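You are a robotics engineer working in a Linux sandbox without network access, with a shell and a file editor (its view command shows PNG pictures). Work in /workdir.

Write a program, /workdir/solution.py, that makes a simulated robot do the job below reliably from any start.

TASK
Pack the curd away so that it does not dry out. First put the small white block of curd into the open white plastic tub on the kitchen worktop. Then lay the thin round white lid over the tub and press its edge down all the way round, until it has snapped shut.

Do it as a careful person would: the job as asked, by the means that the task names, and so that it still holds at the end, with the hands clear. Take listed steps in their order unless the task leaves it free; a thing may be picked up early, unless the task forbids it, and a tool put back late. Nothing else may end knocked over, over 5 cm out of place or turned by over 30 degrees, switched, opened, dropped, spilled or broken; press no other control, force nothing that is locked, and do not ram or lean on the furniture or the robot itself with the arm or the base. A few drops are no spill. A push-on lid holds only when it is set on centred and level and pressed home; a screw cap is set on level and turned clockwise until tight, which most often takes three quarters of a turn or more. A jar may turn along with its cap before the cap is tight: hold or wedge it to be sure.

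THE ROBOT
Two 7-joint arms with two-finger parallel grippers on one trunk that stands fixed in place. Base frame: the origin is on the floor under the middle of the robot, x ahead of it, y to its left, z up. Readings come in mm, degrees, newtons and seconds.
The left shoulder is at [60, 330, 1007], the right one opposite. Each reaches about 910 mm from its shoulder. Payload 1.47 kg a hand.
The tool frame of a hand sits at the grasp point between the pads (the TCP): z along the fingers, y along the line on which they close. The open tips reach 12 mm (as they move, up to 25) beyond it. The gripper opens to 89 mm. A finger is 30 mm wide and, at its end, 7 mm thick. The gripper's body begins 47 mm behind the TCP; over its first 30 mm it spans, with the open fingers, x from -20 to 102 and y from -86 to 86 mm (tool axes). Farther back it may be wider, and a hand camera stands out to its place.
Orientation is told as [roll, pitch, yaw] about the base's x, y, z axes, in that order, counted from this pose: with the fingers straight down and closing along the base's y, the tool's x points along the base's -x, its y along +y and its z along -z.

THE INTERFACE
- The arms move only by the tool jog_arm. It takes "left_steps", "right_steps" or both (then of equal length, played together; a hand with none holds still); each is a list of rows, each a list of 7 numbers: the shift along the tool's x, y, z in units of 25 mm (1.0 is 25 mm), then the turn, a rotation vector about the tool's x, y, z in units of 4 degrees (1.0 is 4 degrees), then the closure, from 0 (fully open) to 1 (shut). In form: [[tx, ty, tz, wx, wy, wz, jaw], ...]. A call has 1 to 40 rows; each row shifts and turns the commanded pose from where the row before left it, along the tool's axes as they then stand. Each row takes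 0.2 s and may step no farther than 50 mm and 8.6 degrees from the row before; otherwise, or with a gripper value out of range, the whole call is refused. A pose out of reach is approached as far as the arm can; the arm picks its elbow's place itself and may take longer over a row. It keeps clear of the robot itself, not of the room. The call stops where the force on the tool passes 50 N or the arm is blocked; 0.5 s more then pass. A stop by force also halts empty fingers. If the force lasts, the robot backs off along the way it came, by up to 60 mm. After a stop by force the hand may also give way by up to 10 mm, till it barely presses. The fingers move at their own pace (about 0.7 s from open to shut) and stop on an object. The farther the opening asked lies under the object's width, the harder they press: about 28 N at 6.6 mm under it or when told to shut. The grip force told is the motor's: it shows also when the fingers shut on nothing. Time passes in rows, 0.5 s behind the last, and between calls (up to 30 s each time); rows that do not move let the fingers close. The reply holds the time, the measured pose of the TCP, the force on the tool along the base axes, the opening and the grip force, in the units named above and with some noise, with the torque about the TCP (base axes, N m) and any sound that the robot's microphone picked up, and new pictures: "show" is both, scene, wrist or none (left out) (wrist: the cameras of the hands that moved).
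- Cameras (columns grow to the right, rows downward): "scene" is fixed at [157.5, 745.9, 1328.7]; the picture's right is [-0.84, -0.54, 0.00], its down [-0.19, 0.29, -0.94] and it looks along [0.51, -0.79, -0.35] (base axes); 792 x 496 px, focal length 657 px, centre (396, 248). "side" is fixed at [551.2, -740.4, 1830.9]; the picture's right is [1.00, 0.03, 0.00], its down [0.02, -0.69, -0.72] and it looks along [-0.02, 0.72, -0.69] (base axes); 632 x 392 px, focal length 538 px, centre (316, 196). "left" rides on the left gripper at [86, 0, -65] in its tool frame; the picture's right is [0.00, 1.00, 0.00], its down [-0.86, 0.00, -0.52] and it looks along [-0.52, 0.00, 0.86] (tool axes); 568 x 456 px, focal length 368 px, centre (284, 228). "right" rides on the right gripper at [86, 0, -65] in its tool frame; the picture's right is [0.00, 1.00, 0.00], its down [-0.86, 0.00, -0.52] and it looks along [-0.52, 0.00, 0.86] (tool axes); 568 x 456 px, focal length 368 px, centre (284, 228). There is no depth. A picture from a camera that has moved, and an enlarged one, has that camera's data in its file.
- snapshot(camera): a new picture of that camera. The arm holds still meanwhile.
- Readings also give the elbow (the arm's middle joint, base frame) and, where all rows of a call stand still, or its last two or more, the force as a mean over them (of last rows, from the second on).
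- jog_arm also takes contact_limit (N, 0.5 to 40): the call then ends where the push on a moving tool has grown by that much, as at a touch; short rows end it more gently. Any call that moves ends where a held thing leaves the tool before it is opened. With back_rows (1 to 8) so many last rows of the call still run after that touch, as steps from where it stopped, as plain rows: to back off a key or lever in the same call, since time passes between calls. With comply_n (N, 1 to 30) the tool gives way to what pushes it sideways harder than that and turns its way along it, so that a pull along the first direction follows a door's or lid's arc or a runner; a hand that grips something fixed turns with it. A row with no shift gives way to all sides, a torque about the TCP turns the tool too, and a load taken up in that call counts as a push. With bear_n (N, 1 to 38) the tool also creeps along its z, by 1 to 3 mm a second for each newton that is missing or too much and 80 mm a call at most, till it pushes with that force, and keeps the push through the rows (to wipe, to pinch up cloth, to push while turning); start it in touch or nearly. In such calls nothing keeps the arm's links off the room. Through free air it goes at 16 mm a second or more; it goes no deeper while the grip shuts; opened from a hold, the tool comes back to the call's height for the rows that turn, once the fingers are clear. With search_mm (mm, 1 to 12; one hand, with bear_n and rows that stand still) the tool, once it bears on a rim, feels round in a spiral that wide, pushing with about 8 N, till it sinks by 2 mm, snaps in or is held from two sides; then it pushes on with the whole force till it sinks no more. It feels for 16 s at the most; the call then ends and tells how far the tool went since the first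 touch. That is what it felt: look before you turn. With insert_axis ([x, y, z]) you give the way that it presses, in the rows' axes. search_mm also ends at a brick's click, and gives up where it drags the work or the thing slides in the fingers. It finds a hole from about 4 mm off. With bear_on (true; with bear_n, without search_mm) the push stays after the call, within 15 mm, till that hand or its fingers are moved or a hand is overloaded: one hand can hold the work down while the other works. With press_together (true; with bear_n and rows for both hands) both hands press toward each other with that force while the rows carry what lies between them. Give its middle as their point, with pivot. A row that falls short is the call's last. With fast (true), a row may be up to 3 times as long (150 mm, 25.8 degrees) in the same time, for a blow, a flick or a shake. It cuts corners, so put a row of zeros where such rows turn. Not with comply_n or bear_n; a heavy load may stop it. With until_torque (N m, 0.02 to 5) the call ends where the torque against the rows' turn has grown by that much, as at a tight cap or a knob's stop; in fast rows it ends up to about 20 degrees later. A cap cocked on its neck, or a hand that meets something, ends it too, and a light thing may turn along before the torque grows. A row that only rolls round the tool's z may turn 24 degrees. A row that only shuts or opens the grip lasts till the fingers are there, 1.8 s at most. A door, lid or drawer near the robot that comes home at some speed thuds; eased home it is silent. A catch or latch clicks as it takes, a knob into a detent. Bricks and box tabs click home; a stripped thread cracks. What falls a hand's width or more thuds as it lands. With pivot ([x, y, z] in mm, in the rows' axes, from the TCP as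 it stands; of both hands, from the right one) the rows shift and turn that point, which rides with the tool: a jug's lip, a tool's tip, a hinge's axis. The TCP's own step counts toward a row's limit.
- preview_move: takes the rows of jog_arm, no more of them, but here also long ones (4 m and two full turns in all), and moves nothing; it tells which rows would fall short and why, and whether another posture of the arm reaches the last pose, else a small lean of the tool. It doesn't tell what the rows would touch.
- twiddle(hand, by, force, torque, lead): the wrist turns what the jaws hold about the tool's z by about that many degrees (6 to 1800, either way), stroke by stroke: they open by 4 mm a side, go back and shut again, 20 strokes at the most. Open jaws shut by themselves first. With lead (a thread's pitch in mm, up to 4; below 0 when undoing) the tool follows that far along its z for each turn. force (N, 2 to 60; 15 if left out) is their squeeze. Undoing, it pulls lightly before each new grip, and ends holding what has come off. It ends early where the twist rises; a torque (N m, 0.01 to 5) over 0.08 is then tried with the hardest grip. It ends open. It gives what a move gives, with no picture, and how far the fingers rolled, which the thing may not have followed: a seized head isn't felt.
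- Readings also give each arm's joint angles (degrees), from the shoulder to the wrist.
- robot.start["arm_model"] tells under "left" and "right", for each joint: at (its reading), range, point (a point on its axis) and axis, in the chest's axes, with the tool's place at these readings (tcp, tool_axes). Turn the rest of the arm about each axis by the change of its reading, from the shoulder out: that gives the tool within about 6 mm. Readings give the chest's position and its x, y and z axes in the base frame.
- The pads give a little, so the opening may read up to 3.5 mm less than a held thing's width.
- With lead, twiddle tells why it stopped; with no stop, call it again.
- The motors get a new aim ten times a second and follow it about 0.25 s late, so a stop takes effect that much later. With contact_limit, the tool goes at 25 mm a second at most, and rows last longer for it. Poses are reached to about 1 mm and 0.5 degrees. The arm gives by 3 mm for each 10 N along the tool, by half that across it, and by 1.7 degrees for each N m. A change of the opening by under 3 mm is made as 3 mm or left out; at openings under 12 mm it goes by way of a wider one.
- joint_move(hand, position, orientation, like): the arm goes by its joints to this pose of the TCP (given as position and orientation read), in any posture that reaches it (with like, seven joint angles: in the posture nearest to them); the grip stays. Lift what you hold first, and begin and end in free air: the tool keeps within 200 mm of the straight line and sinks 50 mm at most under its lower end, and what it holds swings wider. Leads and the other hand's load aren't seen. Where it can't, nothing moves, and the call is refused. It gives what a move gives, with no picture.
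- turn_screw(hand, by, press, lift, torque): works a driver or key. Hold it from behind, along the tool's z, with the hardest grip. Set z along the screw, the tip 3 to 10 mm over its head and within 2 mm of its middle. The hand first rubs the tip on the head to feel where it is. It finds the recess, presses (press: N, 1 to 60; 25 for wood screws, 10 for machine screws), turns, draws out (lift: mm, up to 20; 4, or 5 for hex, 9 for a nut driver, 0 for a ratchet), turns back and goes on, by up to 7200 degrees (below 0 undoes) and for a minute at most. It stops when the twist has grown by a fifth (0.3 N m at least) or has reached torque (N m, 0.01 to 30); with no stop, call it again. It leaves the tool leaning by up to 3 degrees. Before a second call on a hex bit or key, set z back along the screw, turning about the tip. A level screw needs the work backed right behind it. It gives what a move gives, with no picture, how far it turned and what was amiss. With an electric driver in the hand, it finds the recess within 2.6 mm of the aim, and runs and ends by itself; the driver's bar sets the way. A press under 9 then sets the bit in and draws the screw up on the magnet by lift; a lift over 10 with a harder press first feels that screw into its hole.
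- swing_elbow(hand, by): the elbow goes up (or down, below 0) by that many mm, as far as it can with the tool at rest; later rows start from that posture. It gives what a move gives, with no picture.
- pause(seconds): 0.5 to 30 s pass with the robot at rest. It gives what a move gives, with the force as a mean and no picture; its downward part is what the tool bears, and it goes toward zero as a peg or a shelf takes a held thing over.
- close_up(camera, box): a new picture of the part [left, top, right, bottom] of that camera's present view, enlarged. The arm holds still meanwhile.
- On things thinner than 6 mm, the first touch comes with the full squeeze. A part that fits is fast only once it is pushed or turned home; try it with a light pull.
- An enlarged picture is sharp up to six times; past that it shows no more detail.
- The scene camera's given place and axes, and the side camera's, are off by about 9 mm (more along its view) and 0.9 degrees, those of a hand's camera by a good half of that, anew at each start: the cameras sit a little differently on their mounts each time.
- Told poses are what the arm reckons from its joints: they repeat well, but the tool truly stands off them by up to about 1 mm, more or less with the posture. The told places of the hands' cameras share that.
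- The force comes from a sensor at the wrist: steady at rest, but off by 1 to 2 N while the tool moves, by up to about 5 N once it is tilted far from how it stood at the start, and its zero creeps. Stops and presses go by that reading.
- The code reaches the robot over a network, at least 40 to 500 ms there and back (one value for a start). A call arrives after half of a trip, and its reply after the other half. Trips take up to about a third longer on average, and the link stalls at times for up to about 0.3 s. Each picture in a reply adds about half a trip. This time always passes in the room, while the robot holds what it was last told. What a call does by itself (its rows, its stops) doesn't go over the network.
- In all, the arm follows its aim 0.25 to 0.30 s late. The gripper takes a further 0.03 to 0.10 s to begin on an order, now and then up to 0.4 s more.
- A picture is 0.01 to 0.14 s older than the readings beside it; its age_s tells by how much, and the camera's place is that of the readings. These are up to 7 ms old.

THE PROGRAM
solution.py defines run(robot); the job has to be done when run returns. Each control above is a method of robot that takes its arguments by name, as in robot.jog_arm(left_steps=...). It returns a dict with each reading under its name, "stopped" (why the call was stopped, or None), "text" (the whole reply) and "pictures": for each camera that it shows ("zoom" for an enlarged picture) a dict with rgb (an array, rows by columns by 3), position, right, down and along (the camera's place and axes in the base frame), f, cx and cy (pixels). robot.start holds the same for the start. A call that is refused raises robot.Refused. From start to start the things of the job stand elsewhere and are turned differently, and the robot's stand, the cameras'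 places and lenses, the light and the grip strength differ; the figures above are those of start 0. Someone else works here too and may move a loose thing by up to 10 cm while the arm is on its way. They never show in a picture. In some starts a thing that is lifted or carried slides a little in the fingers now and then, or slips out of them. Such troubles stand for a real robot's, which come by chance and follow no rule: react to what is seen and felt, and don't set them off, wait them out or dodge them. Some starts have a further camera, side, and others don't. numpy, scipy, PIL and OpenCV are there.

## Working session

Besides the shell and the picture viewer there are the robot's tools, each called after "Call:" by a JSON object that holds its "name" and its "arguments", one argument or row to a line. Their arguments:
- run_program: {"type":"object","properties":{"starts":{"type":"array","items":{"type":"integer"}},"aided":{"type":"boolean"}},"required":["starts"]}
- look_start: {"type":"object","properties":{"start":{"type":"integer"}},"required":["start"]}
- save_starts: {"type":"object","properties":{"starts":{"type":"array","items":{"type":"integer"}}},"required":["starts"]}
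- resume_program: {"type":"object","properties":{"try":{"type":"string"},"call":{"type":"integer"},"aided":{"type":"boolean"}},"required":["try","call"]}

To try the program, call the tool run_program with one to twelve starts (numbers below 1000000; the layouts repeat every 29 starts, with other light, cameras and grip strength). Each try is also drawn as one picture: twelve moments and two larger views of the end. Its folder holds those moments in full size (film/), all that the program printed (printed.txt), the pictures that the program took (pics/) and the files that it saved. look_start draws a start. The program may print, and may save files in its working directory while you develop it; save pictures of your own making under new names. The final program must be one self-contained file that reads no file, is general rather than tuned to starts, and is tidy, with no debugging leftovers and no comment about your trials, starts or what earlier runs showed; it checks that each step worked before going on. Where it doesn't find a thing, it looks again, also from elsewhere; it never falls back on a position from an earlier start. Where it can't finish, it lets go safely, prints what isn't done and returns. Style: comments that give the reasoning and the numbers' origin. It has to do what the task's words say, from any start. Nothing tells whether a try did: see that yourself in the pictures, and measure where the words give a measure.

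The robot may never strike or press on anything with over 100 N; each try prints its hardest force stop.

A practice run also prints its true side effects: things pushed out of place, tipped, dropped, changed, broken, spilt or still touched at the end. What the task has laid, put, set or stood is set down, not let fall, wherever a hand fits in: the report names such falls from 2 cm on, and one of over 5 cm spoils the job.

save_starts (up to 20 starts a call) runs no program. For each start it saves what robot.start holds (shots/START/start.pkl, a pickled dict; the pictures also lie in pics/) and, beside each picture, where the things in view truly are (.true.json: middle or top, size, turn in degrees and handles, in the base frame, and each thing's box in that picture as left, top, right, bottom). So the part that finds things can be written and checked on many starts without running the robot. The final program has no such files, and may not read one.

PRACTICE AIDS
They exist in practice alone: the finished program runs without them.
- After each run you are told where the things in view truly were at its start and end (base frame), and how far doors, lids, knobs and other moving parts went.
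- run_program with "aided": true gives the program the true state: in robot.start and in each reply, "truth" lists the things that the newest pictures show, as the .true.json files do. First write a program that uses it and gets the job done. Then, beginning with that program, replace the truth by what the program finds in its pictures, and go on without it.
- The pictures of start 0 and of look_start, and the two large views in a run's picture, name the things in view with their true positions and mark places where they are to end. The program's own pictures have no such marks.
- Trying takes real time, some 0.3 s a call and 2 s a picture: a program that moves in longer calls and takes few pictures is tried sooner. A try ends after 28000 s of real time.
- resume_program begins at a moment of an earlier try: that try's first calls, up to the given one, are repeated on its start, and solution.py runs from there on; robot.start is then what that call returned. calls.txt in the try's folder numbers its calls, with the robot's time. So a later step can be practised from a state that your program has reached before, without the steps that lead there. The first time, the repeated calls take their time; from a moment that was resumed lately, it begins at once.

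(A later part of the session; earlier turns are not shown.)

```bash
cd /workdir/dev; cat p1_base.py p2_robot.py
```

```text
"""Put the curd into the tub, lay the lid on and press it shut.

Plan
  1. Look down on the worktop, find the furniture, tub, lid and curd, and correct the mounts
     of the two hand cameras from several views of a circle of known size.
  2. Take the curd gently by its top and lower it as far into the tub as the hand fits.
  3. The lid is wider than the jaws: draw it over the worktop's edge, pinch it by its faces,
     hook its far edge over the tub's rim and draw the fingers out.
  4. Press across the lid until it snaps, then press its edge down all the way round.
Each step is checked by camera or touch and repeated from a fresh look if it failed.

Units are mm, degrees and newtons, in the base frame unless the tool frame is named.
"""
import contextlib
import functools
import itertools

import cv2
import numpy as np
from scipy.optimize import least_squares
from scipy.spatial.transform import Rotation

# Measured sizes of the things.
TOP = 830.0                       # height of the worktop
RIM = TOP + 122.0                 # height of the tub's rim
TUB_FLOOR = TOP + 4.0
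TUB_R, TUB_FOOT_R = 67.0, 60.5    # outer radius at the rim and at the foot
LID_R, LID_H = 71.0, 9.7
LID_SEATED = RIM + 5.0            # the lid's top when its skirt hangs round the rim
CURD_W, CURD_H = 53.5, 40.0       # a lumpy block, 55 by 52 in plan
CURD_R = 33.0                     # to its corners

OVERLAP = 30.0                    # the fingertips reach this far down the curd, well past its bulge
CURD_GIVE = 2.0                   # it gives by this many mm for each newton of grip
BITE = 10.0                       # how far they reach in over the lid's edge
LAID = RIM + 25.0                 # height of the pinch when laying: the lower finger, up to 15 mm thick, clears the rim
DIP = 9.0                         # from that height, this slope puts the lid's far edge down on the rim
OVERSHOOT = 6.0                   # it is lowered this far beyond the middle, so that the far skirt drops outside the rim
TWIST = 14.0                      # a lid that binds is turned this far either way
ASTRAY = 22.0                     # a tub that the robot has moved farther than this is slid back
CARRY = RIM + 35.0                # height of the underside of what is carried over the tub

OPEN = 89.0                       # widest opening of the jaws
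CAMERA = np.array([86.0, 0.0, -65.0])              # a hand's camera in the tool frame
CAMERA_TILT = 31.2                                 # it looks this far from the tool's z, toward the fingers
WRIST = 270.0                                      # from the TCP back to the wrist
STRETCHED = 22.0                                   # the elbow's reading when the arm is nearly straight
DOWN = np.diag([-1.0, 1.0, -1.0])                  # the tool's axes at orientation [0, 0, 0]
UP = np.array([0.0, 0.0, 1.0])
ANY_WAY = np.array([180, 135, 225, 90, 270, 0])    # turns of a downward hand from the line of reach, the easiest first
SEESAW = np.array([90, 270, 110, 70, 290, 250, 130, 50, 310, 230])    # those that put its fingers about in line with a bearing
SIDE = {"left": 1, "right": -1}
OTHER = {"left": "right", "right": "left"}


class Failed(Exception):
    """A step could not be done; the message says why."""


class OutOfReach(Failed):
    """A hand or its camera cannot be brought to a place."""


# ---------------------------------------------------------------- geometry

def at(xy, z):
    return np.array([xy[0], xy[1], z], float)


def bearing(degrees):
    """Level unit vector(s) at this angle from the base's x."""
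    a = np.radians(degrees)
    return np.stack([np.cos(a), np.sin(a), np.zeros_like(a)], -1)


def turn(vector):
    return Rotation.from_rotvec(vector, degrees=True).as_matrix()


def turn_between(a, b):
    """Rotation vector, in a's axes, that takes the axes a to the axes b."""
    return Rotation.from_matrix(a.T @ b).as_rotvec(degrees=True)


def distance(a, b):
    """Distance in plan."""
    return float(np.hypot(a[0] - b[0], a[1] - b[1]))


def downward(yaw, lean=0.0, sideways=0.0):
    """Fingers down and the camera on the side opposite to the bearing `yaw`.

    `lean` swings the fingertips toward that bearing and keeps the closing line level;
    `sideways` swings them along the closing line.
    """
    return turn(UP * yaw) @ turn([sideways, 0, 0]) @ turn([0, -lean, 0]) @ DOWN


def level(heading, dip=0.0):
    """Fingers pointing along `heading`, `dip` below level, one over the other; camera on the left."""
    z = bearing(heading) * np.cos(np.radians(dip)) - UP * np.sin(np.radians(dip))
    x = bearing(heading + 90.0)
    return np.column_stack([x, np.cross(z, x), z])


def tip_reach(width):
    """How far the fingertips stand beyond the TCP. They swing on 55 mm links: 12 open, 25 nearly shut."""
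    return np.sqrt(55.0 ** 2 - (width / 2 - 9.0) ** 2) - 30.0


PINCHED = np.array([0.0, 0.0, tip_reach(LID_H) - BITE + LID_R])    # the held lid's middle in the tool frame


def fingertip(axes, width):
    """From the TCP to the middle of the fingertips' lowest edge (a finger is 30 mm wide)."""
    return axes @ [-15.0 * np.clip(axes[2, 0] / 0.05, -1, 1), 0.0, tip_reach(width)]


@functools.lru_cache(maxsize=64)
def hand_balls(width):
    """The hand as balls (x, y, z, radius) in the tool frame, measured from pictures of it."""
    tip, half = tip_reach(width), width / 2
    knuckle = np.array([48.0 + 0.37 * width, -46.0 - 0.0021 * width ** 2])
    root = np.array([half + 10, tip - 45])
    balls = []
    for s in (-1, 1):
        for x in (-11, 0, 11):
            balls += [(x, s * (half + 4), tip - 4, 4), (x, s * (half + 6), tip - 16, 6),
                      (x, s * (half + 6), tip - 30, 6)]
        balls += [(0, s * y, z, 7) for y, z in np.linspace(root, knuckle, 6)]
        balls += [(0, s * y, z, 8) for y, z in np.linspace(knuckle, (50, -80), 3)]
        balls += [(x, s * y, -57, 10) for x in (-13, 13) for y in (0, 21, 42)]
        balls += [(0, s * 22, -82, 30), (0, s * 17, -118, 35)]
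        balls += [(-45, s * 8, z, 14) for z in (-91, -111)]           # box opposite the camera
    balls += [(0, 0, -155, 40), (0, 0, -195, 42)]                     # flange and wrist
    balls += [(45, 0, -113, 7), (58, 0, -104, 7), (71, 0, -96, 7)]    # the camera's strut
    balls += [(92, 0, -74, 22), (100, 0, -84, 20)]                    # the camera
    return np.array(balls, float)


def lid_balls(centre):
    """The lid between level fingers as balls in the tool frame, thick enough to cover its sag."""
    ring = (LID_R - 8) * bearing(np.arange(0, 360, 20.0))[:, [0, 2, 1]]
    return np.column_stack([centre + np.vstack([ring, ring / 2]), np.full(36, 8.0)])


def placed(balls, position, axes):
    return np.column_stack([balls[:, :3] @ axes.T + position, balls[:, 3]])


class Arm:
    """Kinematics of one arm, from the model in robot.start."""

    def __init__(self, start, hand):
        model = start["arm_model"][hand]
        chest, origin = np.array(start["chest axes"]).T, np.array(start["chest position"])
        self.zero = np.array(model["at"])
        self.low, self.high = np.array(model["range"]).T
        self.points = np.array(model["point"]) @ chest.T + origin
        self.axes = np.array(model["axis"]) @ chest.T
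        self.axes /= np.linalg.norm(self.axes, axis=1)[:, None]
        self.tcp = chest @ model["tcp"] + origin
        self.tool = chest @ np.array(model["tool_axes"]).T

    def forward(self, joints):
        """The TCP, the tool's axes, and each joint's point and axis."""
        rotation, shift, points, axes = np.eye(3), np.zeros(3), [], []
        for step, point, axis in zip(turn(self.axes * (joints - self.zero)[:, None]),
                                     self.points, self.axes):
            points.append(rotation @ point + shift)
            axes.append(rotation @ axis)
            shift = shift + rotation @ (point - step @ point)
            rotation = rotation @ step
        return rotation @ self.tcp + shift, rotation @ self.tool, np.array(points), np.array(axes)

    def solve(self, position, axes, seed, relax=0):
        """Joint angles near `seed` for a pose, or None.

        For the first `relax` rounds the spare freedom lifts the elbow and keeps off the joints' ends.
        """
        joints, low, high = np.array(seed, float), self.low + 6, self.high - 6
        for k in range(relax + 25):
            tcp, tool, points, joint_axes = self.forward(joints)
            error = np.r_[(position - tcp) / 300, np.radians(tool @ turn_between(tool, axes))]
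            if k >= relax and np.abs(error).max() < 0.002:
                return joints
            jacobian = np.vstack([np.cross(joint_axes, tcp - points).T / 300, joint_axes.T])
            wish = np.zeros(7)
            if k < relax:
                wish[:3] = 0.3 * np.cross(joint_axes[:3], points[3] - points[:3])[:, 2] / 300
                wish += 0.02 * (np.maximum(low + 15 - joints, 0) - np.maximum(joints - high + 15, 0))
            for _ in range(2):    # a joint that would pass its end is left out on the second go
                inverse = jacobian.T @ np.linalg.inv(jacobian @ jacobian.T + 1e-3 * np.eye(6))
                step = np.degrees(inverse @ (error - jacobian @ wish) + wish)
                stuck = ((joints <= low) & (step < 0)) | ((joints >= high) & (step > 0))
                if not stuck.any():
                    break
                jacobian[:, stuck], wish[stuck] = 0, 0
            joints = np.clip(joints + step * min(1, 20 / (np.abs(step).max() + 1e-9)), low, high)
        return None

    def postures(self, position, axes):
        """Elbow-up postures for a pose: the wrist unflipped for a downward hand, flipped for a level one."""
        reach = position - self.points[0]
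        if np.linalg.norm(position - WRIST * axes[:, 2] - self.points[1]) > 800:    # far out of reach
            return []
        swing = np.degrees(np.arctan2(reach[1], reach[0])) * np.sign(self.axes[0, 2])
        flat = axes[2, 2] > -0.35
        found = []
        for twist, bend in [(-140, 70), (140, 70)] if flat else [(0, 70)]:
            seed = np.array([swing, 25, 0, 120 if flat else 95, twist, bend, 0], float)
            _, tool, _, joint_axes = self.forward(seed)
            roll = turn_between(tool, axes)[2] * np.sign(joint_axes[6] @ tool[:, 2])
            for last in [roll] if abs(roll) < 130 else [roll, -roll]:
                seed[6] = np.clip(last, -160, 160)
                joints = self.solve(position, axes, seed, relax=20)
                if joints is not None and joints[3] > STRETCHED + 6:
                    found.append(joints)
        return found

    def balls(self, joints):
        """Elbow, forearm and wrist as balls; the radii take in the motors' housings."""
        _, _, points, axes = self.forward(joints)
        elbow, wrist = points[3], points[5]
        kink = wrist - axes[4] * ((wrist - elbow) @ axes[4]) * 0.75
        head = points[6] + axes[6] * ((wrist - points[6]) @ axes[6])
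        return np.array([[*elbow, 75], [*wrist, 68], [*head, 55]]
                        + [[*p, 55] for p in np.linspace(kink, wrist, 5)[:-1]])


class Room:
    """What the hands must keep clear of. The robot stands square to the worktop.

    Three landmarks are found in the pictures: the worktop's front edge, the seam between its
    two slabs (the wire rack is fixed to the right one) and the side of the wooden crate (the
    stereo stands behind it). The furniture is measured from them.
    """

    def __init__(self, edge, crate, seam=None):
        self.edge, self.crate = edge, crate
        self.stereo = crate - 240                               # the stereo's right side
        self.end = -415.0 if seam is None else seam - 615       # the worktop's right end
        self.tub = None
        e, s, far = edge, self.stereo, 2000
        rack = far if seam is None else seam - 113
        self.worktop = np.array([[e - 1, far, -far, far, 0, TOP]], float)
        self.furniture = np.array([
            [e + 262, far, s - 3, far, TOP, 1168],                      # stereo
            [e + 245, far, s + 12, far, 865, 965],                      # its cassette flaps
            [e + 235, far, s + 20, far, 995, 1045],                     # its knobs
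            [e + 320, far, s, far, 1168, 1340],                         # what stands on it
            [e + 290, far, -far, rack, TOP, 1350],                      # wire rack
            [e + 250, far, -far, far, 1340, far],                       # wall cupboards
            [e - 17, e + 237, crate, far, TOP, 945],                    # crate
            [e - 17, e + 27, crate, crate + 40, TOP, 1002],             # its corner posts
            [e + 195, e + 237, crate, crate + 40, TOP, 1002],
            [e - 17, e + 237, crate + 380, crate + 420, TOP, 1002],
            [e - 40, far, -far, self.end - 30, 0, 1000],                # side table with baskets
            [-200, 135, -430, 430, 0, 742],                             # the robot's own stand
        ], float)

    def clearance(self, balls, tub=True, worktop=True):
        """Smallest gap between the balls and the room."""
        boxes = np.vstack([self.furniture, self.worktop]) if worktop else self.furniture
        p, r = balls[:, None, :3], balls[:, 3]
        out = np.maximum(np.maximum(boxes[:, 0::2] - p, p - boxes[:, 1::2]), 0)
        gap = (np.linalg.norm(out, axis=2).min(1) - r).min()
        if tub and self.tub is not None:
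            wall = np.interp(balls[:, 2], [TOP, RIM], [TUB_FOOT_R, TUB_R]) + 1
            radial = np.maximum(np.hypot(*(balls[:, :2] - self.tub).T) - wall, 0)
            gap = min(gap, (np.hypot(radial, np.maximum(balls[:, 2] - LID_SEATED, 0)) - r).min())
        return float(gap)


def wall_gap(balls):
    """Smallest gap between the balls and the wall of the open tub, with its axis at x = y = 0."""
    heights = np.minimum(balls[:, 2], RIM)
    wall = np.interp(heights, [TOP, RIM], [TUB_FOOT_R, TUB_R]) - 1.5
    return float((np.hypot(np.hypot(*balls[:, :2].T) - wall, balls[:, 2] - heights) - balls[:, 3]).min())


# ---------------------------------------------------------------- moving

class Hands:
    """The robot's controls as moves to poses, with the latest readings."""

    def __init__(self, robot):
        self.robot = robot
        self.state = dict(robot.start)
        self.arms = {hand: Arm(robot.start, hand) for hand in SIDE}
        self.asked = {hand: OPEN for hand in SIDE}                # the opening last asked for
        self.load = {hand: np.zeros((0, 4)) for hand in SIDE}     # what it holds, as balls in the tool frame
        self.mount = {hand: np.zeros(6) for hand in SIDE}         # correction of its camera
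        self.zero = {hand: 0.0 for hand in SIDE}                  # the push that it reads in free air
        self.room = Room(edge=500.0, crate=200.0)                 # on the safe side, until it is seen
        self.snapped = False                                      # the lid has been heard to snap
        self.knocked = False                                      # the robot may have moved the tub since the last look

    def call(self, control, **arguments):
        reply = getattr(self.robot, control)(**arguments)
        self.state.update(reply)
        self.snapped |= any(line.startswith("heard") and "snap" in line
                            for line in reply["text"].splitlines())
        return reply

    def pose(self, hand):
        angles = self.state[hand + "_orientation"]
        return (np.array(self.state[hand + "_position"], float),
                Rotation.from_euler("xyz", angles, degrees=True).as_matrix() @ DOWN)

    def joints(self, hand):
        return np.array(self.state[hand + "_joint angles"], float)

    def width(self, hand):
        return self.state[hand + "_gripper_width"]

    def squeeze(self, hand):
        return self.state[hand + "_finger_force"]

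    def holds(self, hand):
        """True while what the hand took is still between its fingers."""
        return len(self.load[hand]) > 0 and self.squeeze(hand) > 1.0 and self.width(hand) > 5.0

    def shape(self, hand):
        balls = hand_balls(self.width(hand))
        return np.vstack([balls, self.load[hand]]) if self.holds(hand) else balls

    def closure(self, hand):
        return float(np.clip(1 - self.asked[hand] / OPEN, 0, 1))

    def grip(self, hand, width):
        if abs(width - self.asked[hand]) > 1:
            self.asked[hand] = width
            self.call("jog_arm", **{hand + "_steps": [[0.0] * 6 + [self.closure(hand)]] * 3})

    def line(self, hand, position, axes=None, step=25.0, **options):
        """Straight to a pose, `step` mm a row. True if the move was stopped on the way."""
        for _ in range(4):
            start, now = self.pose(hand)
            spin = np.zeros(3) if axes is None else turn_between(now, axes)
            count = int(np.clip(np.ceil(max(np.linalg.norm(position - start) / step,
                                            np.linalg.norm(spin) / 6.0)), 1, 39))
            rows = []
            for _ in range(count):
                shift = now.T @ (position - start) / count
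                rows.append([*map(float, shift / 25), *map(float, spin / count / 4), self.closure(hand)])
                now = now @ turn(spin / count)
            rows.append([0.0] * 6 + [self.closure(hand)])
            stopped = self.call("jog_arm", **{hand + "_steps": rows}, **options)["stopped"]
            if not self.load_shifted(hand, stopped):
                return bool(stopped)
        return True

    def load_shifted(self, hand, stopped):
        """True if a move was stopped only because the load shifted between the pads, so that it may go on."""
        if "left the tool" not in str(stopped):
            return False
        self.call("pause", seconds=0.5)
        if len(self.load[hand]) > 0 and not self.holds(hand):
            self.load[hand], self.knocked = np.zeros((0, 4)), True
            raise Failed(f"what the {hand} hand held slipped out")
        return True

    def move(self, hand, position, axes=None, step=25.0, within=3.0):
        """A straight move through free air, which has to arrive."""
        for _ in range(3):
            if self.line(hand, position, axes, step):
                break
            if np.linalg.norm(self.pose(hand)[0] - position) < within:
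                return
        raise Failed(f"the {hand} hand did not get where it was sent")

    def shift(self, hand, by, step=15.0, **options):
        return self.line(hand, self.pose(hand)[0] + by, step=step, **options)

    def touch_down(self, hand, position, axes):
        """Come down slowly on something that is expected under this pose. True if it was met."""
        self.move(hand, position + 14 * UP, axes)
        self.zero[hand] = -axes[:, 2] @ self.call("pause", seconds=0.5)[hand + "_contact_force"]
        return self.line(hand, position - 8 * UP, axes, step=1.0, contact_limit=2.0)

    def rub(self, hand, goal, axes, force, step):
        """After touch_down: go on level to this place, bearing down with `force`."""
        bear = float(max(force + self.zero[hand], 1.0))
        self.line(hand, at(goal, self.pose(hand)[0][2]), axes, step, bear_n=bear)

    def gap(self, hand, joints, shape=None, **what):
        """Smallest gap between the room and the arm with its hand, in this posture."""
        arm = self.arms[hand]
        shape = self.shape(hand) if shape is None else shape
        return min(self.room.clearance(placed(shape, *arm.forward(joints)[:2]), **what),
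                   self.room.clearance(arm.balls(joints)))

    def posture(self, hand, position, axes, margin=20.0, shape=None):
        """The posture with the highest elbow that keeps `margin` from the room, or None."""
        arm = self.arms[hand]
        shape = self.shape(hand) if shape is None else shape
        if self.room.clearance(placed(shape, position, axes)) <= margin:
            return None
        free = [q for q in arm.postures(position, axes) if self.gap(hand, q, shape) > margin]
        return max(free, key=lambda q: arm.forward(q)[2][3, 2], default=None)

    def sweep(self, hand, joints, positions, shape=None, axes=None, **what):
        """Smallest gap while the tool goes from this posture straight through the positions; -1 if it cannot.

        On the first leg it turns to `axes`, if they are given.
        """
        arm = self.arms[hand]
        start, now = arm.forward(joints)[:2]
        spin, least = np.zeros(3) if axes is None else turn_between(now, axes), np.inf
        for end in positions:
            count = int(max(np.linalg.norm(end - start) / 20, np.linalg.norm(spin) / 10)) + 1
            for position in np.linspace(start, end, count + 1)[1:]:
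                now = now @ turn(spin / count)
                joints = arm.solve(position, now, joints)
                if joints is None or joints[3] < STRETCHED:
                    return -1.0
                least = min(least, self.gap(hand, joints, shape, **what))
            start, spin = end, np.zeros(3)
        return least

    def transfer(self, hand, joints):
        """To a posture in free air, by the joints; by way of a higher or nearer place if need be."""
        arm = self.arms[hand]
        if np.abs(joints - self.joints(hand)).max() < 1:
            return

        def detours(q):
            position, axes = arm.forward(q)[:2]
            for x, z in ((position[0] - 25, position[2] + 70), (position[0] - 50, 1070),
                         (self.room.edge + 130, 1070), (self.room.edge - 60, 1130)):
                aside = arm.solve(np.array([min(position[0], x), position[1], max(position[2], z)]), axes, q)
                if aside is not None:
                    yield tuple(aside)

        @functools.cache
        def gap(a, b):
            """The smallest gap on a leg; it counts as wide if it is hardly less than at an end."""
            gaps = [self.gap(hand, q) for q in np.linspace(a, b, 25)]
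            return np.inf if min(gaps) > min(gaps[0], gaps[-1]) - 2 else min(gaps)

        stops = [*detours(self.joints(hand)), *list(detours(joints))[::-1]]
        stops = [q for q in stops if self.gap(hand, np.array(q)) > 12]
        for margin, count in itertools.product((20.0, 10.0), range(5)):
            for route in itertools.combinations(stops, count):
                route += (tuple(joints),)
                if all(gap(a, b) > margin for a, b in zip((tuple(self.joints(hand)),) + route, route)):
                    with contextlib.suppress(self.robot.Refused):
                        return self.follow(hand, route)
        raise Failed(f"no free way for the {hand} arm")

    def follow(self, hand, route):
        for joints in route:
            position, axes = self.arms[hand].forward(np.array(joints))[:2]
            angles = Rotation.from_matrix(axes @ DOWN).as_euler("xyz", degrees=True)
            stopped = self.call("joint_move", hand=hand, position=position.tolist(),
                                orientation=angles.tolist(), like=[*map(float, joints)])["stopped"]
            if self.load_shifted(hand, stopped):
                return self.transfer(hand, np.array(route[-1]))
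            if stopped:
                raise Failed(f"the {hand} arm was stopped on its way")

    def back_off(self, hand):
        """Into free air after a step went wrong: straight up over the tub, elsewhere back along the fingers."""
        position, axes = self.pose(hand)
        if position[2] < RIM + 50 and position[0] > self.room.edge - 70:
            in_tub = self.room.tub is not None and distance(position, self.room.tub) < 45 and axes[2, 2] < -0.5
            if in_tub or self.holds(hand) and position[2] > RIM:
                self.shift(hand, (RIM + (85 if in_tub else 50) - position[2]) * UP)
            elif not self.holds(hand) or axes[2, 2] < -0.5:
                self.shift(hand, -70 * axes[:, 2])

    def park(self, hand):
        """Out of the other hand's way, beside the robot and short of the worktop."""
        position = np.array([400.0, 450.0 * SIDE[hand], 1190.0])
        if np.linalg.norm(self.pose(hand)[0] - position) > 20:
            self.transfer(hand, self.arms[hand].postures(position, downward(180, -20))[0])

    def picture(self, hand):
        return View(self.call("snapshot", camera=hand)["pictures"][hand], self.mount[hand], self.shape(hand))

    def azimuth(self, hand, point):
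        reach = point[:2] - self.arms[hand].points[1, :2]
        return float(np.degrees(np.arctan2(reach[1], reach[0])))

    def look(self, hand, point, height=280.0, swing=0.0, slant=0.0, around=0.0):
        """A picture of `point` from `height` above it.

        The camera leans back by `slant`, or as much more as the room and the reach demand;
        `swing` turns the hand about the line of sight, `around` takes it round the point.
        """
        shape = self.shape(hand) if self.holds(hand) else hand_balls(OPEN)
        for more, higher in itertools.product((0, 8, 16, 24, 32, 40), (0, 70)):
            for toward in (self.azimuth(hand, point) + around, 0.0):
                tip = turn(-(slant + more) * bearing(toward + 90))
                axes = tip @ downward(180 + toward + swing, -CAMERA_TILT)
                joints = self.posture(hand, point + (height + higher) * tip @ UP - axes @ CAMERA, axes, 20.0, shape)
                if joints is not None:
                    self.transfer(hand, joints)
                    if not self.holds(hand):    # open fingers leave the middle of the picture free
                        self.grip(hand, OPEN)
                    return self.picture(hand)
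        raise OutOfReach(f"the {hand} camera cannot be brought over {np.round(point[:2])}")
```

```bash
cd /workdir/dev; cat p3_vision.py p4_find.py dbg.py
```

```text
# ---------------------------------------------------------------- seeing

class View:
    """A picture with its camera; `mount` (a shift and a turn in the camera's axes) corrects the told place."""

    def __init__(self, picture, mount, hand):
        self.picture, self.hand = picture, hand    # `hand`: the balls of the hand and its load
        told = np.array([picture["right"], picture["down"], picture["along"]], float)
        self.position = picture["position"] + mount[:3] @ told
        self.axes = turn(mount[3:]).T @ told
        self.f, self.centre = picture["f"], np.array([picture["cx"], picture["cy"]])
        self._colours = None

    def remounted(self, mount):
        return View(self.picture, mount, self.hand)

    def colours(self):
        """The picture, smoothed, plus 12 to damp the grain in the dark; NaN where the fingers are."""
        if self._colours is None:
            image = cv2.GaussianBlur(self.picture["rgb"].astype(np.float32), (0, 0), 0.7) + 12
            fingers = np.zeros(image.shape[:2], np.uint8)
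            sight = turn([0, -CAMERA_TILT, 0]) @ turn([0, 0, 90])
            for (x, y, z), r in zip((self.hand[:, :3] - CAMERA) @ sight, self.hand[:, 3]):
                if z > 40:    # 6 mm are added for the error of the mount
                    u, v = self.centre + self.f * np.array([x, y]) / z
                    cv2.circle(fingers, (int(u), int(v)), int(self.f * (r + 6) / z), 1, -1)
            image[fingers > 0] = np.nan
            self._colours = image
        return self._colours

    def pixel(self, points):
        local = (points - self.position) @ self.axes.T
        return self.centre + self.f * local[..., :2] / np.maximum(local[..., 2:], 1.0)

    def on_plane(self, pixels, z):
        rays = np.concatenate([(pixels - self.centre) / self.f, np.ones_like(pixels[..., :1])], -1) @ self.axes
        return self.position + rays * ((z - self.position[2]) / rays[..., 2])[..., None]

    def sample(self, points):
        """The colours where a grid of points shows; NaN where it does not."""
        pixels = (self.pixel(points) - 0.5).astype(np.float32)
        return cv2.remap(self.colours(), pixels[..., 0], pixels[..., 1], cv2.INTER_LINEAR,
                         borderValue=(np.nan,) * 3)

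    def plan(self, z, xs, ys):
        """The picture as a map of the plane at height z: rows along x, columns along y."""
        x, y = np.meshgrid(xs, ys, indexing="ij")
        return self.sample(np.stack([x, y, np.full_like(x, z)], -1))


def brightness(colours):
    """On a log scale, so that differences do not depend on the light."""
    return np.log(colours.mean(-1))


class Ring:
    """A level circle fitted to the outline of the lid, or of the tub's rim or foot.

    `share` is the part of the round on which the outline was found, `scale` its size over the true
    size (more than 1: it is nearer to the camera than thought).
    """

    def __init__(self, view, centre, radius, z):
        self.view, self.centre, self.scale, self.share = view, np.array(centre[:2], float), 1.0, 0.0
        around = bearing(np.arange(0, 360, 3.0))
        play = 0.002 if radius == TUB_FOOT_R else 0.08    # a short arc does not tell its size
        for band in (7.0, 4.0, 2.5):
            heights = np.full(len(around), float(z))
            if radius == LID_R:    # where the lid's skirt faces the camera, its foot is the outline
                facing = around @ (view.position - at(self.centre, z)) > radius
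                heights -= np.where(facing, LID_H, 1.0)
            offsets = np.arange(-band, band + 0.01, 0.25)
            points = at(self.centre, 0) + around[:, None] * (radius * self.scale + offsets)[:, None]
            points[..., 2] = heights[:, None]
            slope = np.nan_to_num(np.gradient(brightness(view.sample(points)), 0.25, axis=1))
            slope = cv2.GaussianBlur(slope, (0, 0), 1.5, sigmaY=0.5)
            # White things end in a fall of brightness. The tub's rim may instead show as a
            # rise, 1 mm farther in, against its own shaded inside.
            strength = np.maximum(-slope, 0.6 * slope) if radius == TUB_R else -slope
            best, rows = strength.argmax(1), np.arange(len(around))
            good = (strength[rows, best] > 0.015) & (best > 0) & (best < len(offsets) - 1)
            if radius == TUB_FOOT_R:    # only the side that faces the camera shows
                good &= around @ (view.position - at(self.centre, z)) > radius + 30
            if good.sum() < 20:
                self.share = 0.0
                return
            self.pixels = view.pixel(points[rows, best])[good]
            self.radii = (radius - 1.0 * (slope[rows, best] > 0))[good]
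            self.heights = heights[good]
            fit = least_squares(lambda g: self.misfit(view, g[:2], g[2]), [*self.centre, self.scale],
                                bounds=([-np.inf, -np.inf, 1 - play], [np.inf, np.inf, 1 + play]),
                                x_scale=[1, 1, 0.015], loss="cauchy", f_scale=1.0)
            self.centre, self.scale = fit.x[:2], fit.x[2]
            self.share = float((np.abs(fit.fun) < 1.2).sum() / len(around))

    def misfit(self, view, centre, scale=1.0):
        return np.hypot(*(view.on_plane(self.pixels, self.heights)[:, :2] - centre).T) - self.radii * scale


def find_ring(view, radius, z, near, within, beyond=0.0):
    """The best circle of this radius at height z whose centre is `beyond` to `within` mm from `near`."""
    cell, half = 2.0, within + radius + 10
    xs, ys = (np.arange(c - half, c + half, cell) for c in near[:2])
    image = brightness(view.plan(z - (LID_H / 2 if radius == LID_R else 0), xs, ys))
    gx, gy = (np.nan_to_num(g) for g in np.gradient(image))
    # Every edge votes with its direction, doubled so that its sign does not matter; faint edges vote less.
    slope = gx + 1j * gy
    votes = slope ** 2 / (np.abs(slope) ** 2 + 0.02 ** 2)
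    span = np.arange(-int(radius / cell) - 3, int(radius / cell) + 4) * cell
    spoke = span[:, None] + 1j * span[None, :]
    kernel = np.exp(-((np.abs(spoke) - radius) / 2.5) ** 2) * np.exp(2j * np.angle(spoke))
    score = sum(cv2.filter2D(part(votes).astype(np.float32), -1, part(kernel).astype(np.float32),
                             borderType=cv2.BORDER_CONSTANT) for part in (np.real, np.imag))
    away = np.hypot(xs[:, None] - near[0], ys[None, :] - near[1])
    score[(away > within) | (away < beyond)] = -np.inf
    rings = []
    for _ in range(3):
        i, j = np.unravel_index(score.argmax(), score.shape)
        rings.append(Ring(view, (xs[i], ys[j]), radius, z))
        score[max(i - 3, 0):i + 4, max(j - 3, 0):j + 4] = -np.inf
    return max(rings, key=lambda ring: ring.share)


def fit_mount(rings):
    """The camera's mount that makes several views of one circle agree, and the worst view's misfit."""
    def misfits(guess):
        return [ring.misfit(ring.view.remounted(guess[:6]), guess[6:]) for ring in rings]

    def residuals(guess):
        # A view is good to about 0.5 mm, however many points it has; the mount is told to 5 to 8 mm and 0.5 degrees.
        views = [np.arcsinh(m / 1.5) * 1.5 / (0.5 * np.sqrt(len(m) / 2)) for m in misfits(guess)]
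        return np.concatenate(views + [guess[:3] / [5.0, 5.0, 8.0], guess[3:6] / 0.5])

    best = least_squares(residuals, np.r_[np.zeros(6), rings[0].centre]).x
    return best[:6], max(np.median(np.abs(m)) for m in misfits(best))


def tint(colours):
    """Red against green and blue against green, on a log scale: the same in light and shade."""
    logs = np.log(colours)
    return logs[..., [0, 2]] - logs[..., [1]]


def find_edge(view, near, within, ys):
    """The x of the worktop's front edge, where its grey gives way to the floor, or None."""
    xs = np.arange(near - within, near + within + 20, 0.5)
    colours = view.plan(TOP, xs, ys)
    if np.isfinite(colours[-30:, :, 0]).mean() < 0.2:
        return None
    grey = np.nanmedian(tint(colours[-30:]), axis=(0, 1))
    seen = np.isfinite(colours[..., 0])
    like = np.linalg.norm(np.nan_to_num(tint(colours)) - grey, axis=-1) < 0.11
    votes = ((like & seen).sum(1) - 0.5 * seen.sum(1)) / len(ys)
    # The edge is the cut that leaves the most grey behind it and the least before it.
    cut = np.cumsum(votes).argmin()
    if not 8 < cut < len(xs) - 30 or votes[cut - 8:cut].mean() > -0.1:
        return None
    return float(xs[cut])


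def find_crate(view, edge):
    """The y of the crate's side, the first orange wood left of the worktop's middle, or of the view's end."""
    ys = np.arange(100.0, 700.0, 2.0)
    colours = view.plan(TOP, np.arange(edge + 50, edge + 200, 2.0), ys)
    shades = tint(colours)
    grey = np.nanmedian(shades[:, ys < 220], axis=(0, 1))
    wood = (shades - grey) @ [1, -1] > 0.18
    blocked = wood.mean(0) + np.isnan(colours[..., 0]).mean(0) > 0.7
    return float(ys[blocked.argmax()] if blocked.any() else ys[-1])


def find_seam(views, edge, crate):
    """The y of the groove that runs from the worktop's edge to the wall, or None."""
    xs, ys = np.arange(edge + 10, edge + 260, 4.0), np.arange(-200.0, crate - 30, 0.5)
    scores = []
    for view in views:
        image = brightness(view.plan(TOP, xs, ys))
        groove = np.nan_to_num(np.minimum(np.roll(image, 6, 1), np.roll(image, -6, 1)) - image)
        scores.append((cv2.dilate(groove, np.ones((1, 5), np.uint8)) > 0.04).mean(0))
    score = np.max(scores, 0)
    return float(ys[score.argmax()]) if score.max() > 0.35 else None


def silhouette(view, z, xs, ys, rounds):
    """Which cells of a plan at height z are covered by the hull of these (centre, radius, height) circles."""
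    points = np.vstack([at(c, h) + r * bearing(np.arange(0, 360, 10.0)) for c, r, h in rounds])
    flat = view.on_plane(view.pixel(points), z)
    cells = np.column_stack([(flat[:, 1] - ys[0]) / (ys[1] - ys[0]), (flat[:, 0] - xs[0]) / (xs[1] - xs[0])])
    hull = cv2.convexHull(np.clip(cells, -1e4, 1e4).round().astype(np.int32))
    return cv2.fillConvexPoly(np.zeros((len(xs), len(ys)), np.uint8), hull, 1) > 0


def block_reach(view, centre, yaw, ways):
    """How far a curd-sized block at this place seems to reach along each way, on the plane through its middle."""
    corners, z = np.array(list(itertools.product((-1, 1), repeat=3)), float), TOP + CURD_H / 2
    body = np.vstack([corners * [CURD_W / 2 - 4, CURD_W / 2 - 4, CURD_H / 2 - 7],
                      corners * [CURD_W / 2 - 11, CURD_W / 2 - 11, CURD_H / 2],
                      bearing(np.arange(0, 360, 90.0)) * CURD_W / 2])
    return ((view.on_plane(view.pixel(at(centre, z) + body @ turn(UP * yaw).T), z)[:, :2] - centre) @ ways.T).max(0)


def fit_block(view, outline):
    """Centre, turn and misfit of the curd-sized block whose outline is nearest to this one."""
    ways = bearing(np.arange(0, 360, 10.0))[:, :2]
    middle, fits = (outline.max(0) + outline.min(0)) / 2, []
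    for yaw in range(0, 90, 3):
        gap = ((outline - middle) @ ways.T).max(0) - block_reach(view, middle, yaw, ways)
        shift = 2 * gap @ ways / len(ways)
        rest = gap - ways @ shift
        fits.append((np.hypot(rest.std(), 0.5 * rest.mean()), yaw, middle + shift))
    misfit, yaw, centre = min(fits, key=lambda fit: fit[0])
    return centre, float(yaw), float(misfit)


def trace_outline(view, centre, z):
    """The closed line round `centre` along which the brightness falls most sharply, shaded flanks included."""
    ways, radii = bearing(np.arange(0, 360, 5.0)), np.arange(18.0, 52.0, 0.5)
    points = at(centre, z) + ways[:, None] * radii[:, None]
    fall = np.nan_to_num(-np.gradient(brightness(view.sample(points)), axis=1))
    gain = np.sqrt(np.maximum(fall - cv2.blur(fall, (17, 1)), 0))    # sharp steps count, slopes do not
    cost = 0.015 * np.abs(radii[:, None] - radii) ** 1.5
    total, links = np.zeros(len(radii)), []
    for row in np.tile(gain, (3, 1)):    # three times round, so that the middle lap closes on itself
        links.append((total - cost).argmax(1))
        total = (total - cost).max(1) + row
    path = [total.argmax()]
    for link in links[:0:-1]:
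        path.append(link[path[-1]])
    return points[np.arange(len(ways)), path[::-1][len(ways):2 * len(ways)], :2]


def find_curd(view, room, lid):
    """Centre, turn, misfit and outline of the best curd-like bright patch on the worktop, or None."""
    z, cell = TOP + CURD_H / 2, 1.5
    xs, ys = np.arange(room.edge - 30, room.edge + 460, cell), np.arange(-450.0, room.crate + 15, cell)
    colours = view.plan(z, xs, ys)
    image = brightness(colours)
    x, y = np.meshgrid(xs, ys, indexing="ij")
    free = np.isfinite(image) & ((x < room.edge + 285) | (y < room.stereo + 15))
    if room.tub is not None:
        free &= ~silhouette(view, z, xs, ys, [(room.tub, TUB_FOOT_R + 5, TOP), (room.tub, TUB_R + 5, RIM)])
    if lid is not None:
        free &= ~silhouette(view, z, xs, ys, [(lid, LID_R + 5, TOP), (lid, LID_R + 5, TOP + LID_H)])
    bare = free & (x > room.edge + 10)
    if bare.sum() < 3000:
        return None
    # The worktop's own brightness: a median over three times the curd's width.
    filled = np.where(bare, image, np.median(image[bare]))
    ground = cv2.medianBlur(np.clip(filled * 40, 0, 255).astype(np.uint8), 107) / 40.0
    pale = np.linalg.norm(np.nan_to_num(tint(colours)) - np.median(tint(colours[bare]), 0), axis=-1) < 0.2
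    disc = cv2.getStructuringElement(cv2.MORPH_ELLIPSE, (5, 5))
    found = []
    for step in (0.1, 0.2, 0.3):
        mask = (free & pale & (np.nan_to_num(image) > ground + step)).astype(np.uint8)
        mask = cv2.morphologyEx(cv2.morphologyEx(mask, cv2.MORPH_OPEN, disc), cv2.MORPH_CLOSE, disc)
        count, labels, stats, _ = cv2.connectedComponentsWithStats(mask)
        for k in range(1, count):
            patch = labels == k
            # The curd is at least a third brighter than the grey worktop, and 50 mm across.
            if 1100 < stats[k, 4] * cell ** 2 < 5500 and np.nanpercentile((image - ground)[patch], 80) > 0.3:
                centre = fit_block(view, np.column_stack([x[patch], y[patch]]))[0]
                outline = trace_outline(view, centre, z)
                found.append((*fit_block(view, outline), outline))
    return min((fit for fit in found if fit[2] < 5.0), key=lambda fit: fit[2], default=None)


def curd_is_at(view, centre, yaw):
    """True if, nearly all round the outline that the curd would have there, it is brighter inside than outside."""
    ways = bearing(np.arange(0, 360, 10.0))
    reach = block_reach(view, centre, yaw, ways[:, :2])
    inner, outer = brightness(view.sample(at(centre, TOP + CURD_H / 2) + ways * (reach + [[-14], [6]])[..., None]))
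    log('curd_is_at', np.round(np.nanpercentile(inner - outer, [10, 25, 50]), 2), np.isfinite(inner - outer).sum())
    return np.nanpercentile(inner - outer, 25) > 0.1


def disc(view, centre, radius, z):
    """Brightness on a 1 mm grid over a level disc; NaN outside it."""
    span = np.arange(-radius, radius + 1.0)
    image = brightness(view.plan(z, centre[0] + span, centre[1] + span))
    return np.where(np.hypot(span[:, None], span) <= radius, image, np.nan)


def is_covered(view, centre):
    """True if an even surface lies at the height of the rim; an open tub is shaded inside."""
    low, high = np.nanpercentile(disc(view, centre, 55, RIM), [10, 90])
    return high - low < 0.2


def floor_relief(view, centre):
    """How uneven the middle of the tub's floor looks. Bare, it is smooth; the curd shows its outline."""
    image = disc(view, centre, 44, TUB_FLOOR + CURD_H / 2)
    fine, coarse = (cv2.GaussianBlur(image, (k, k), sigma) for k, sigma in ((5, 1.2), (13, 3.5)))
    return float(np.nanpercentile(np.abs(fine - coarse), 93))


# ---- development logging (not part of the final program)
import pickle, json, sys, time as _time
LOG = open('log.txt', 'w')
TRUTH = {}
def log(*a):
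    print(*a, file=LOG, flush=True)
def _f(v): return ','.join('%.1f' % x for x in v)
_call = Hands.call
_N = [0]
def _logged(self, control, **a):
    _N[0] += 1
    try:
        r = _call(self, control, **a)
    except self.robot.Refused as e:
        log(_N[0], control, 'REFUSED', str(e)[:300]); _N[0] -= 1; raise
    for t in r.get('truth', []): TRUTH[t['name']] = t
    hs = [h for h in SIDE if a.get('hand') == h or a.get('camera') == h or h + '_steps' in a]
    who = '>'.join(reversed([f for f in [sys._getframe(k).f_code.co_name for k in (1, 2, 3)] if f not in ('jog',)]))
    tr = ' | '.join('%s %s t%s y%s' % (t['name'][-3:], _f(t['centre']), t['tilt'], t['yaw']) for t in r.get('truth', []) if t['name'] in ('curd block', 'cream tub', 'cream tub cap'))
    r0, r = r, {**self.state, 'stopped': None, **r}
    for h in hs:
        log(_N[0], who, h[0], 't%.0f' % r['time'], 'p', _f(r[h + '_position']), 'o', _f(r[h + '_orientation']), 'F', _f(r[h + '_contact_force']), 'w', r[h + '_gripper_width'], 'ff', r[h + '_finger_force'], 'STOP' if r['stopped'] else '', '|', tr)
        if control == 'joint_move':
            log('     q', _f(r[h + '_joint angles']), 'dq %.1f' % np.abs(np.array(r[h + '_joint angles']) - a['like']).max())
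    ex = [l for l in r['text'].split('\n') if not l.startswith(('left_', 'right_', 'time', 'chest', 'truth')) and 'joints allow' not in l and 'as much as was asked' not in l and l.strip()]
    if ex and control != 'snapshot': log('   >>', [e[:200] for e in ex])
    if control == 'snapshot':
        h = a['camera']
        pickle.dump(dict(picture=r['pictures'][h], hand=h, shape=self.shape(h), room=(self.room.edge,self.room.crate,self.room.end,self.room.tub), lid=self.lid, curd=self.curd, mount=self.mount.get(h), truth=dict(TRUTH), who=who, pose=self.pose(h) if h in SIDE else None), open('v%03d.pkl' % _N[0], 'wb'))
    return r0
Hands.call = _logged
```

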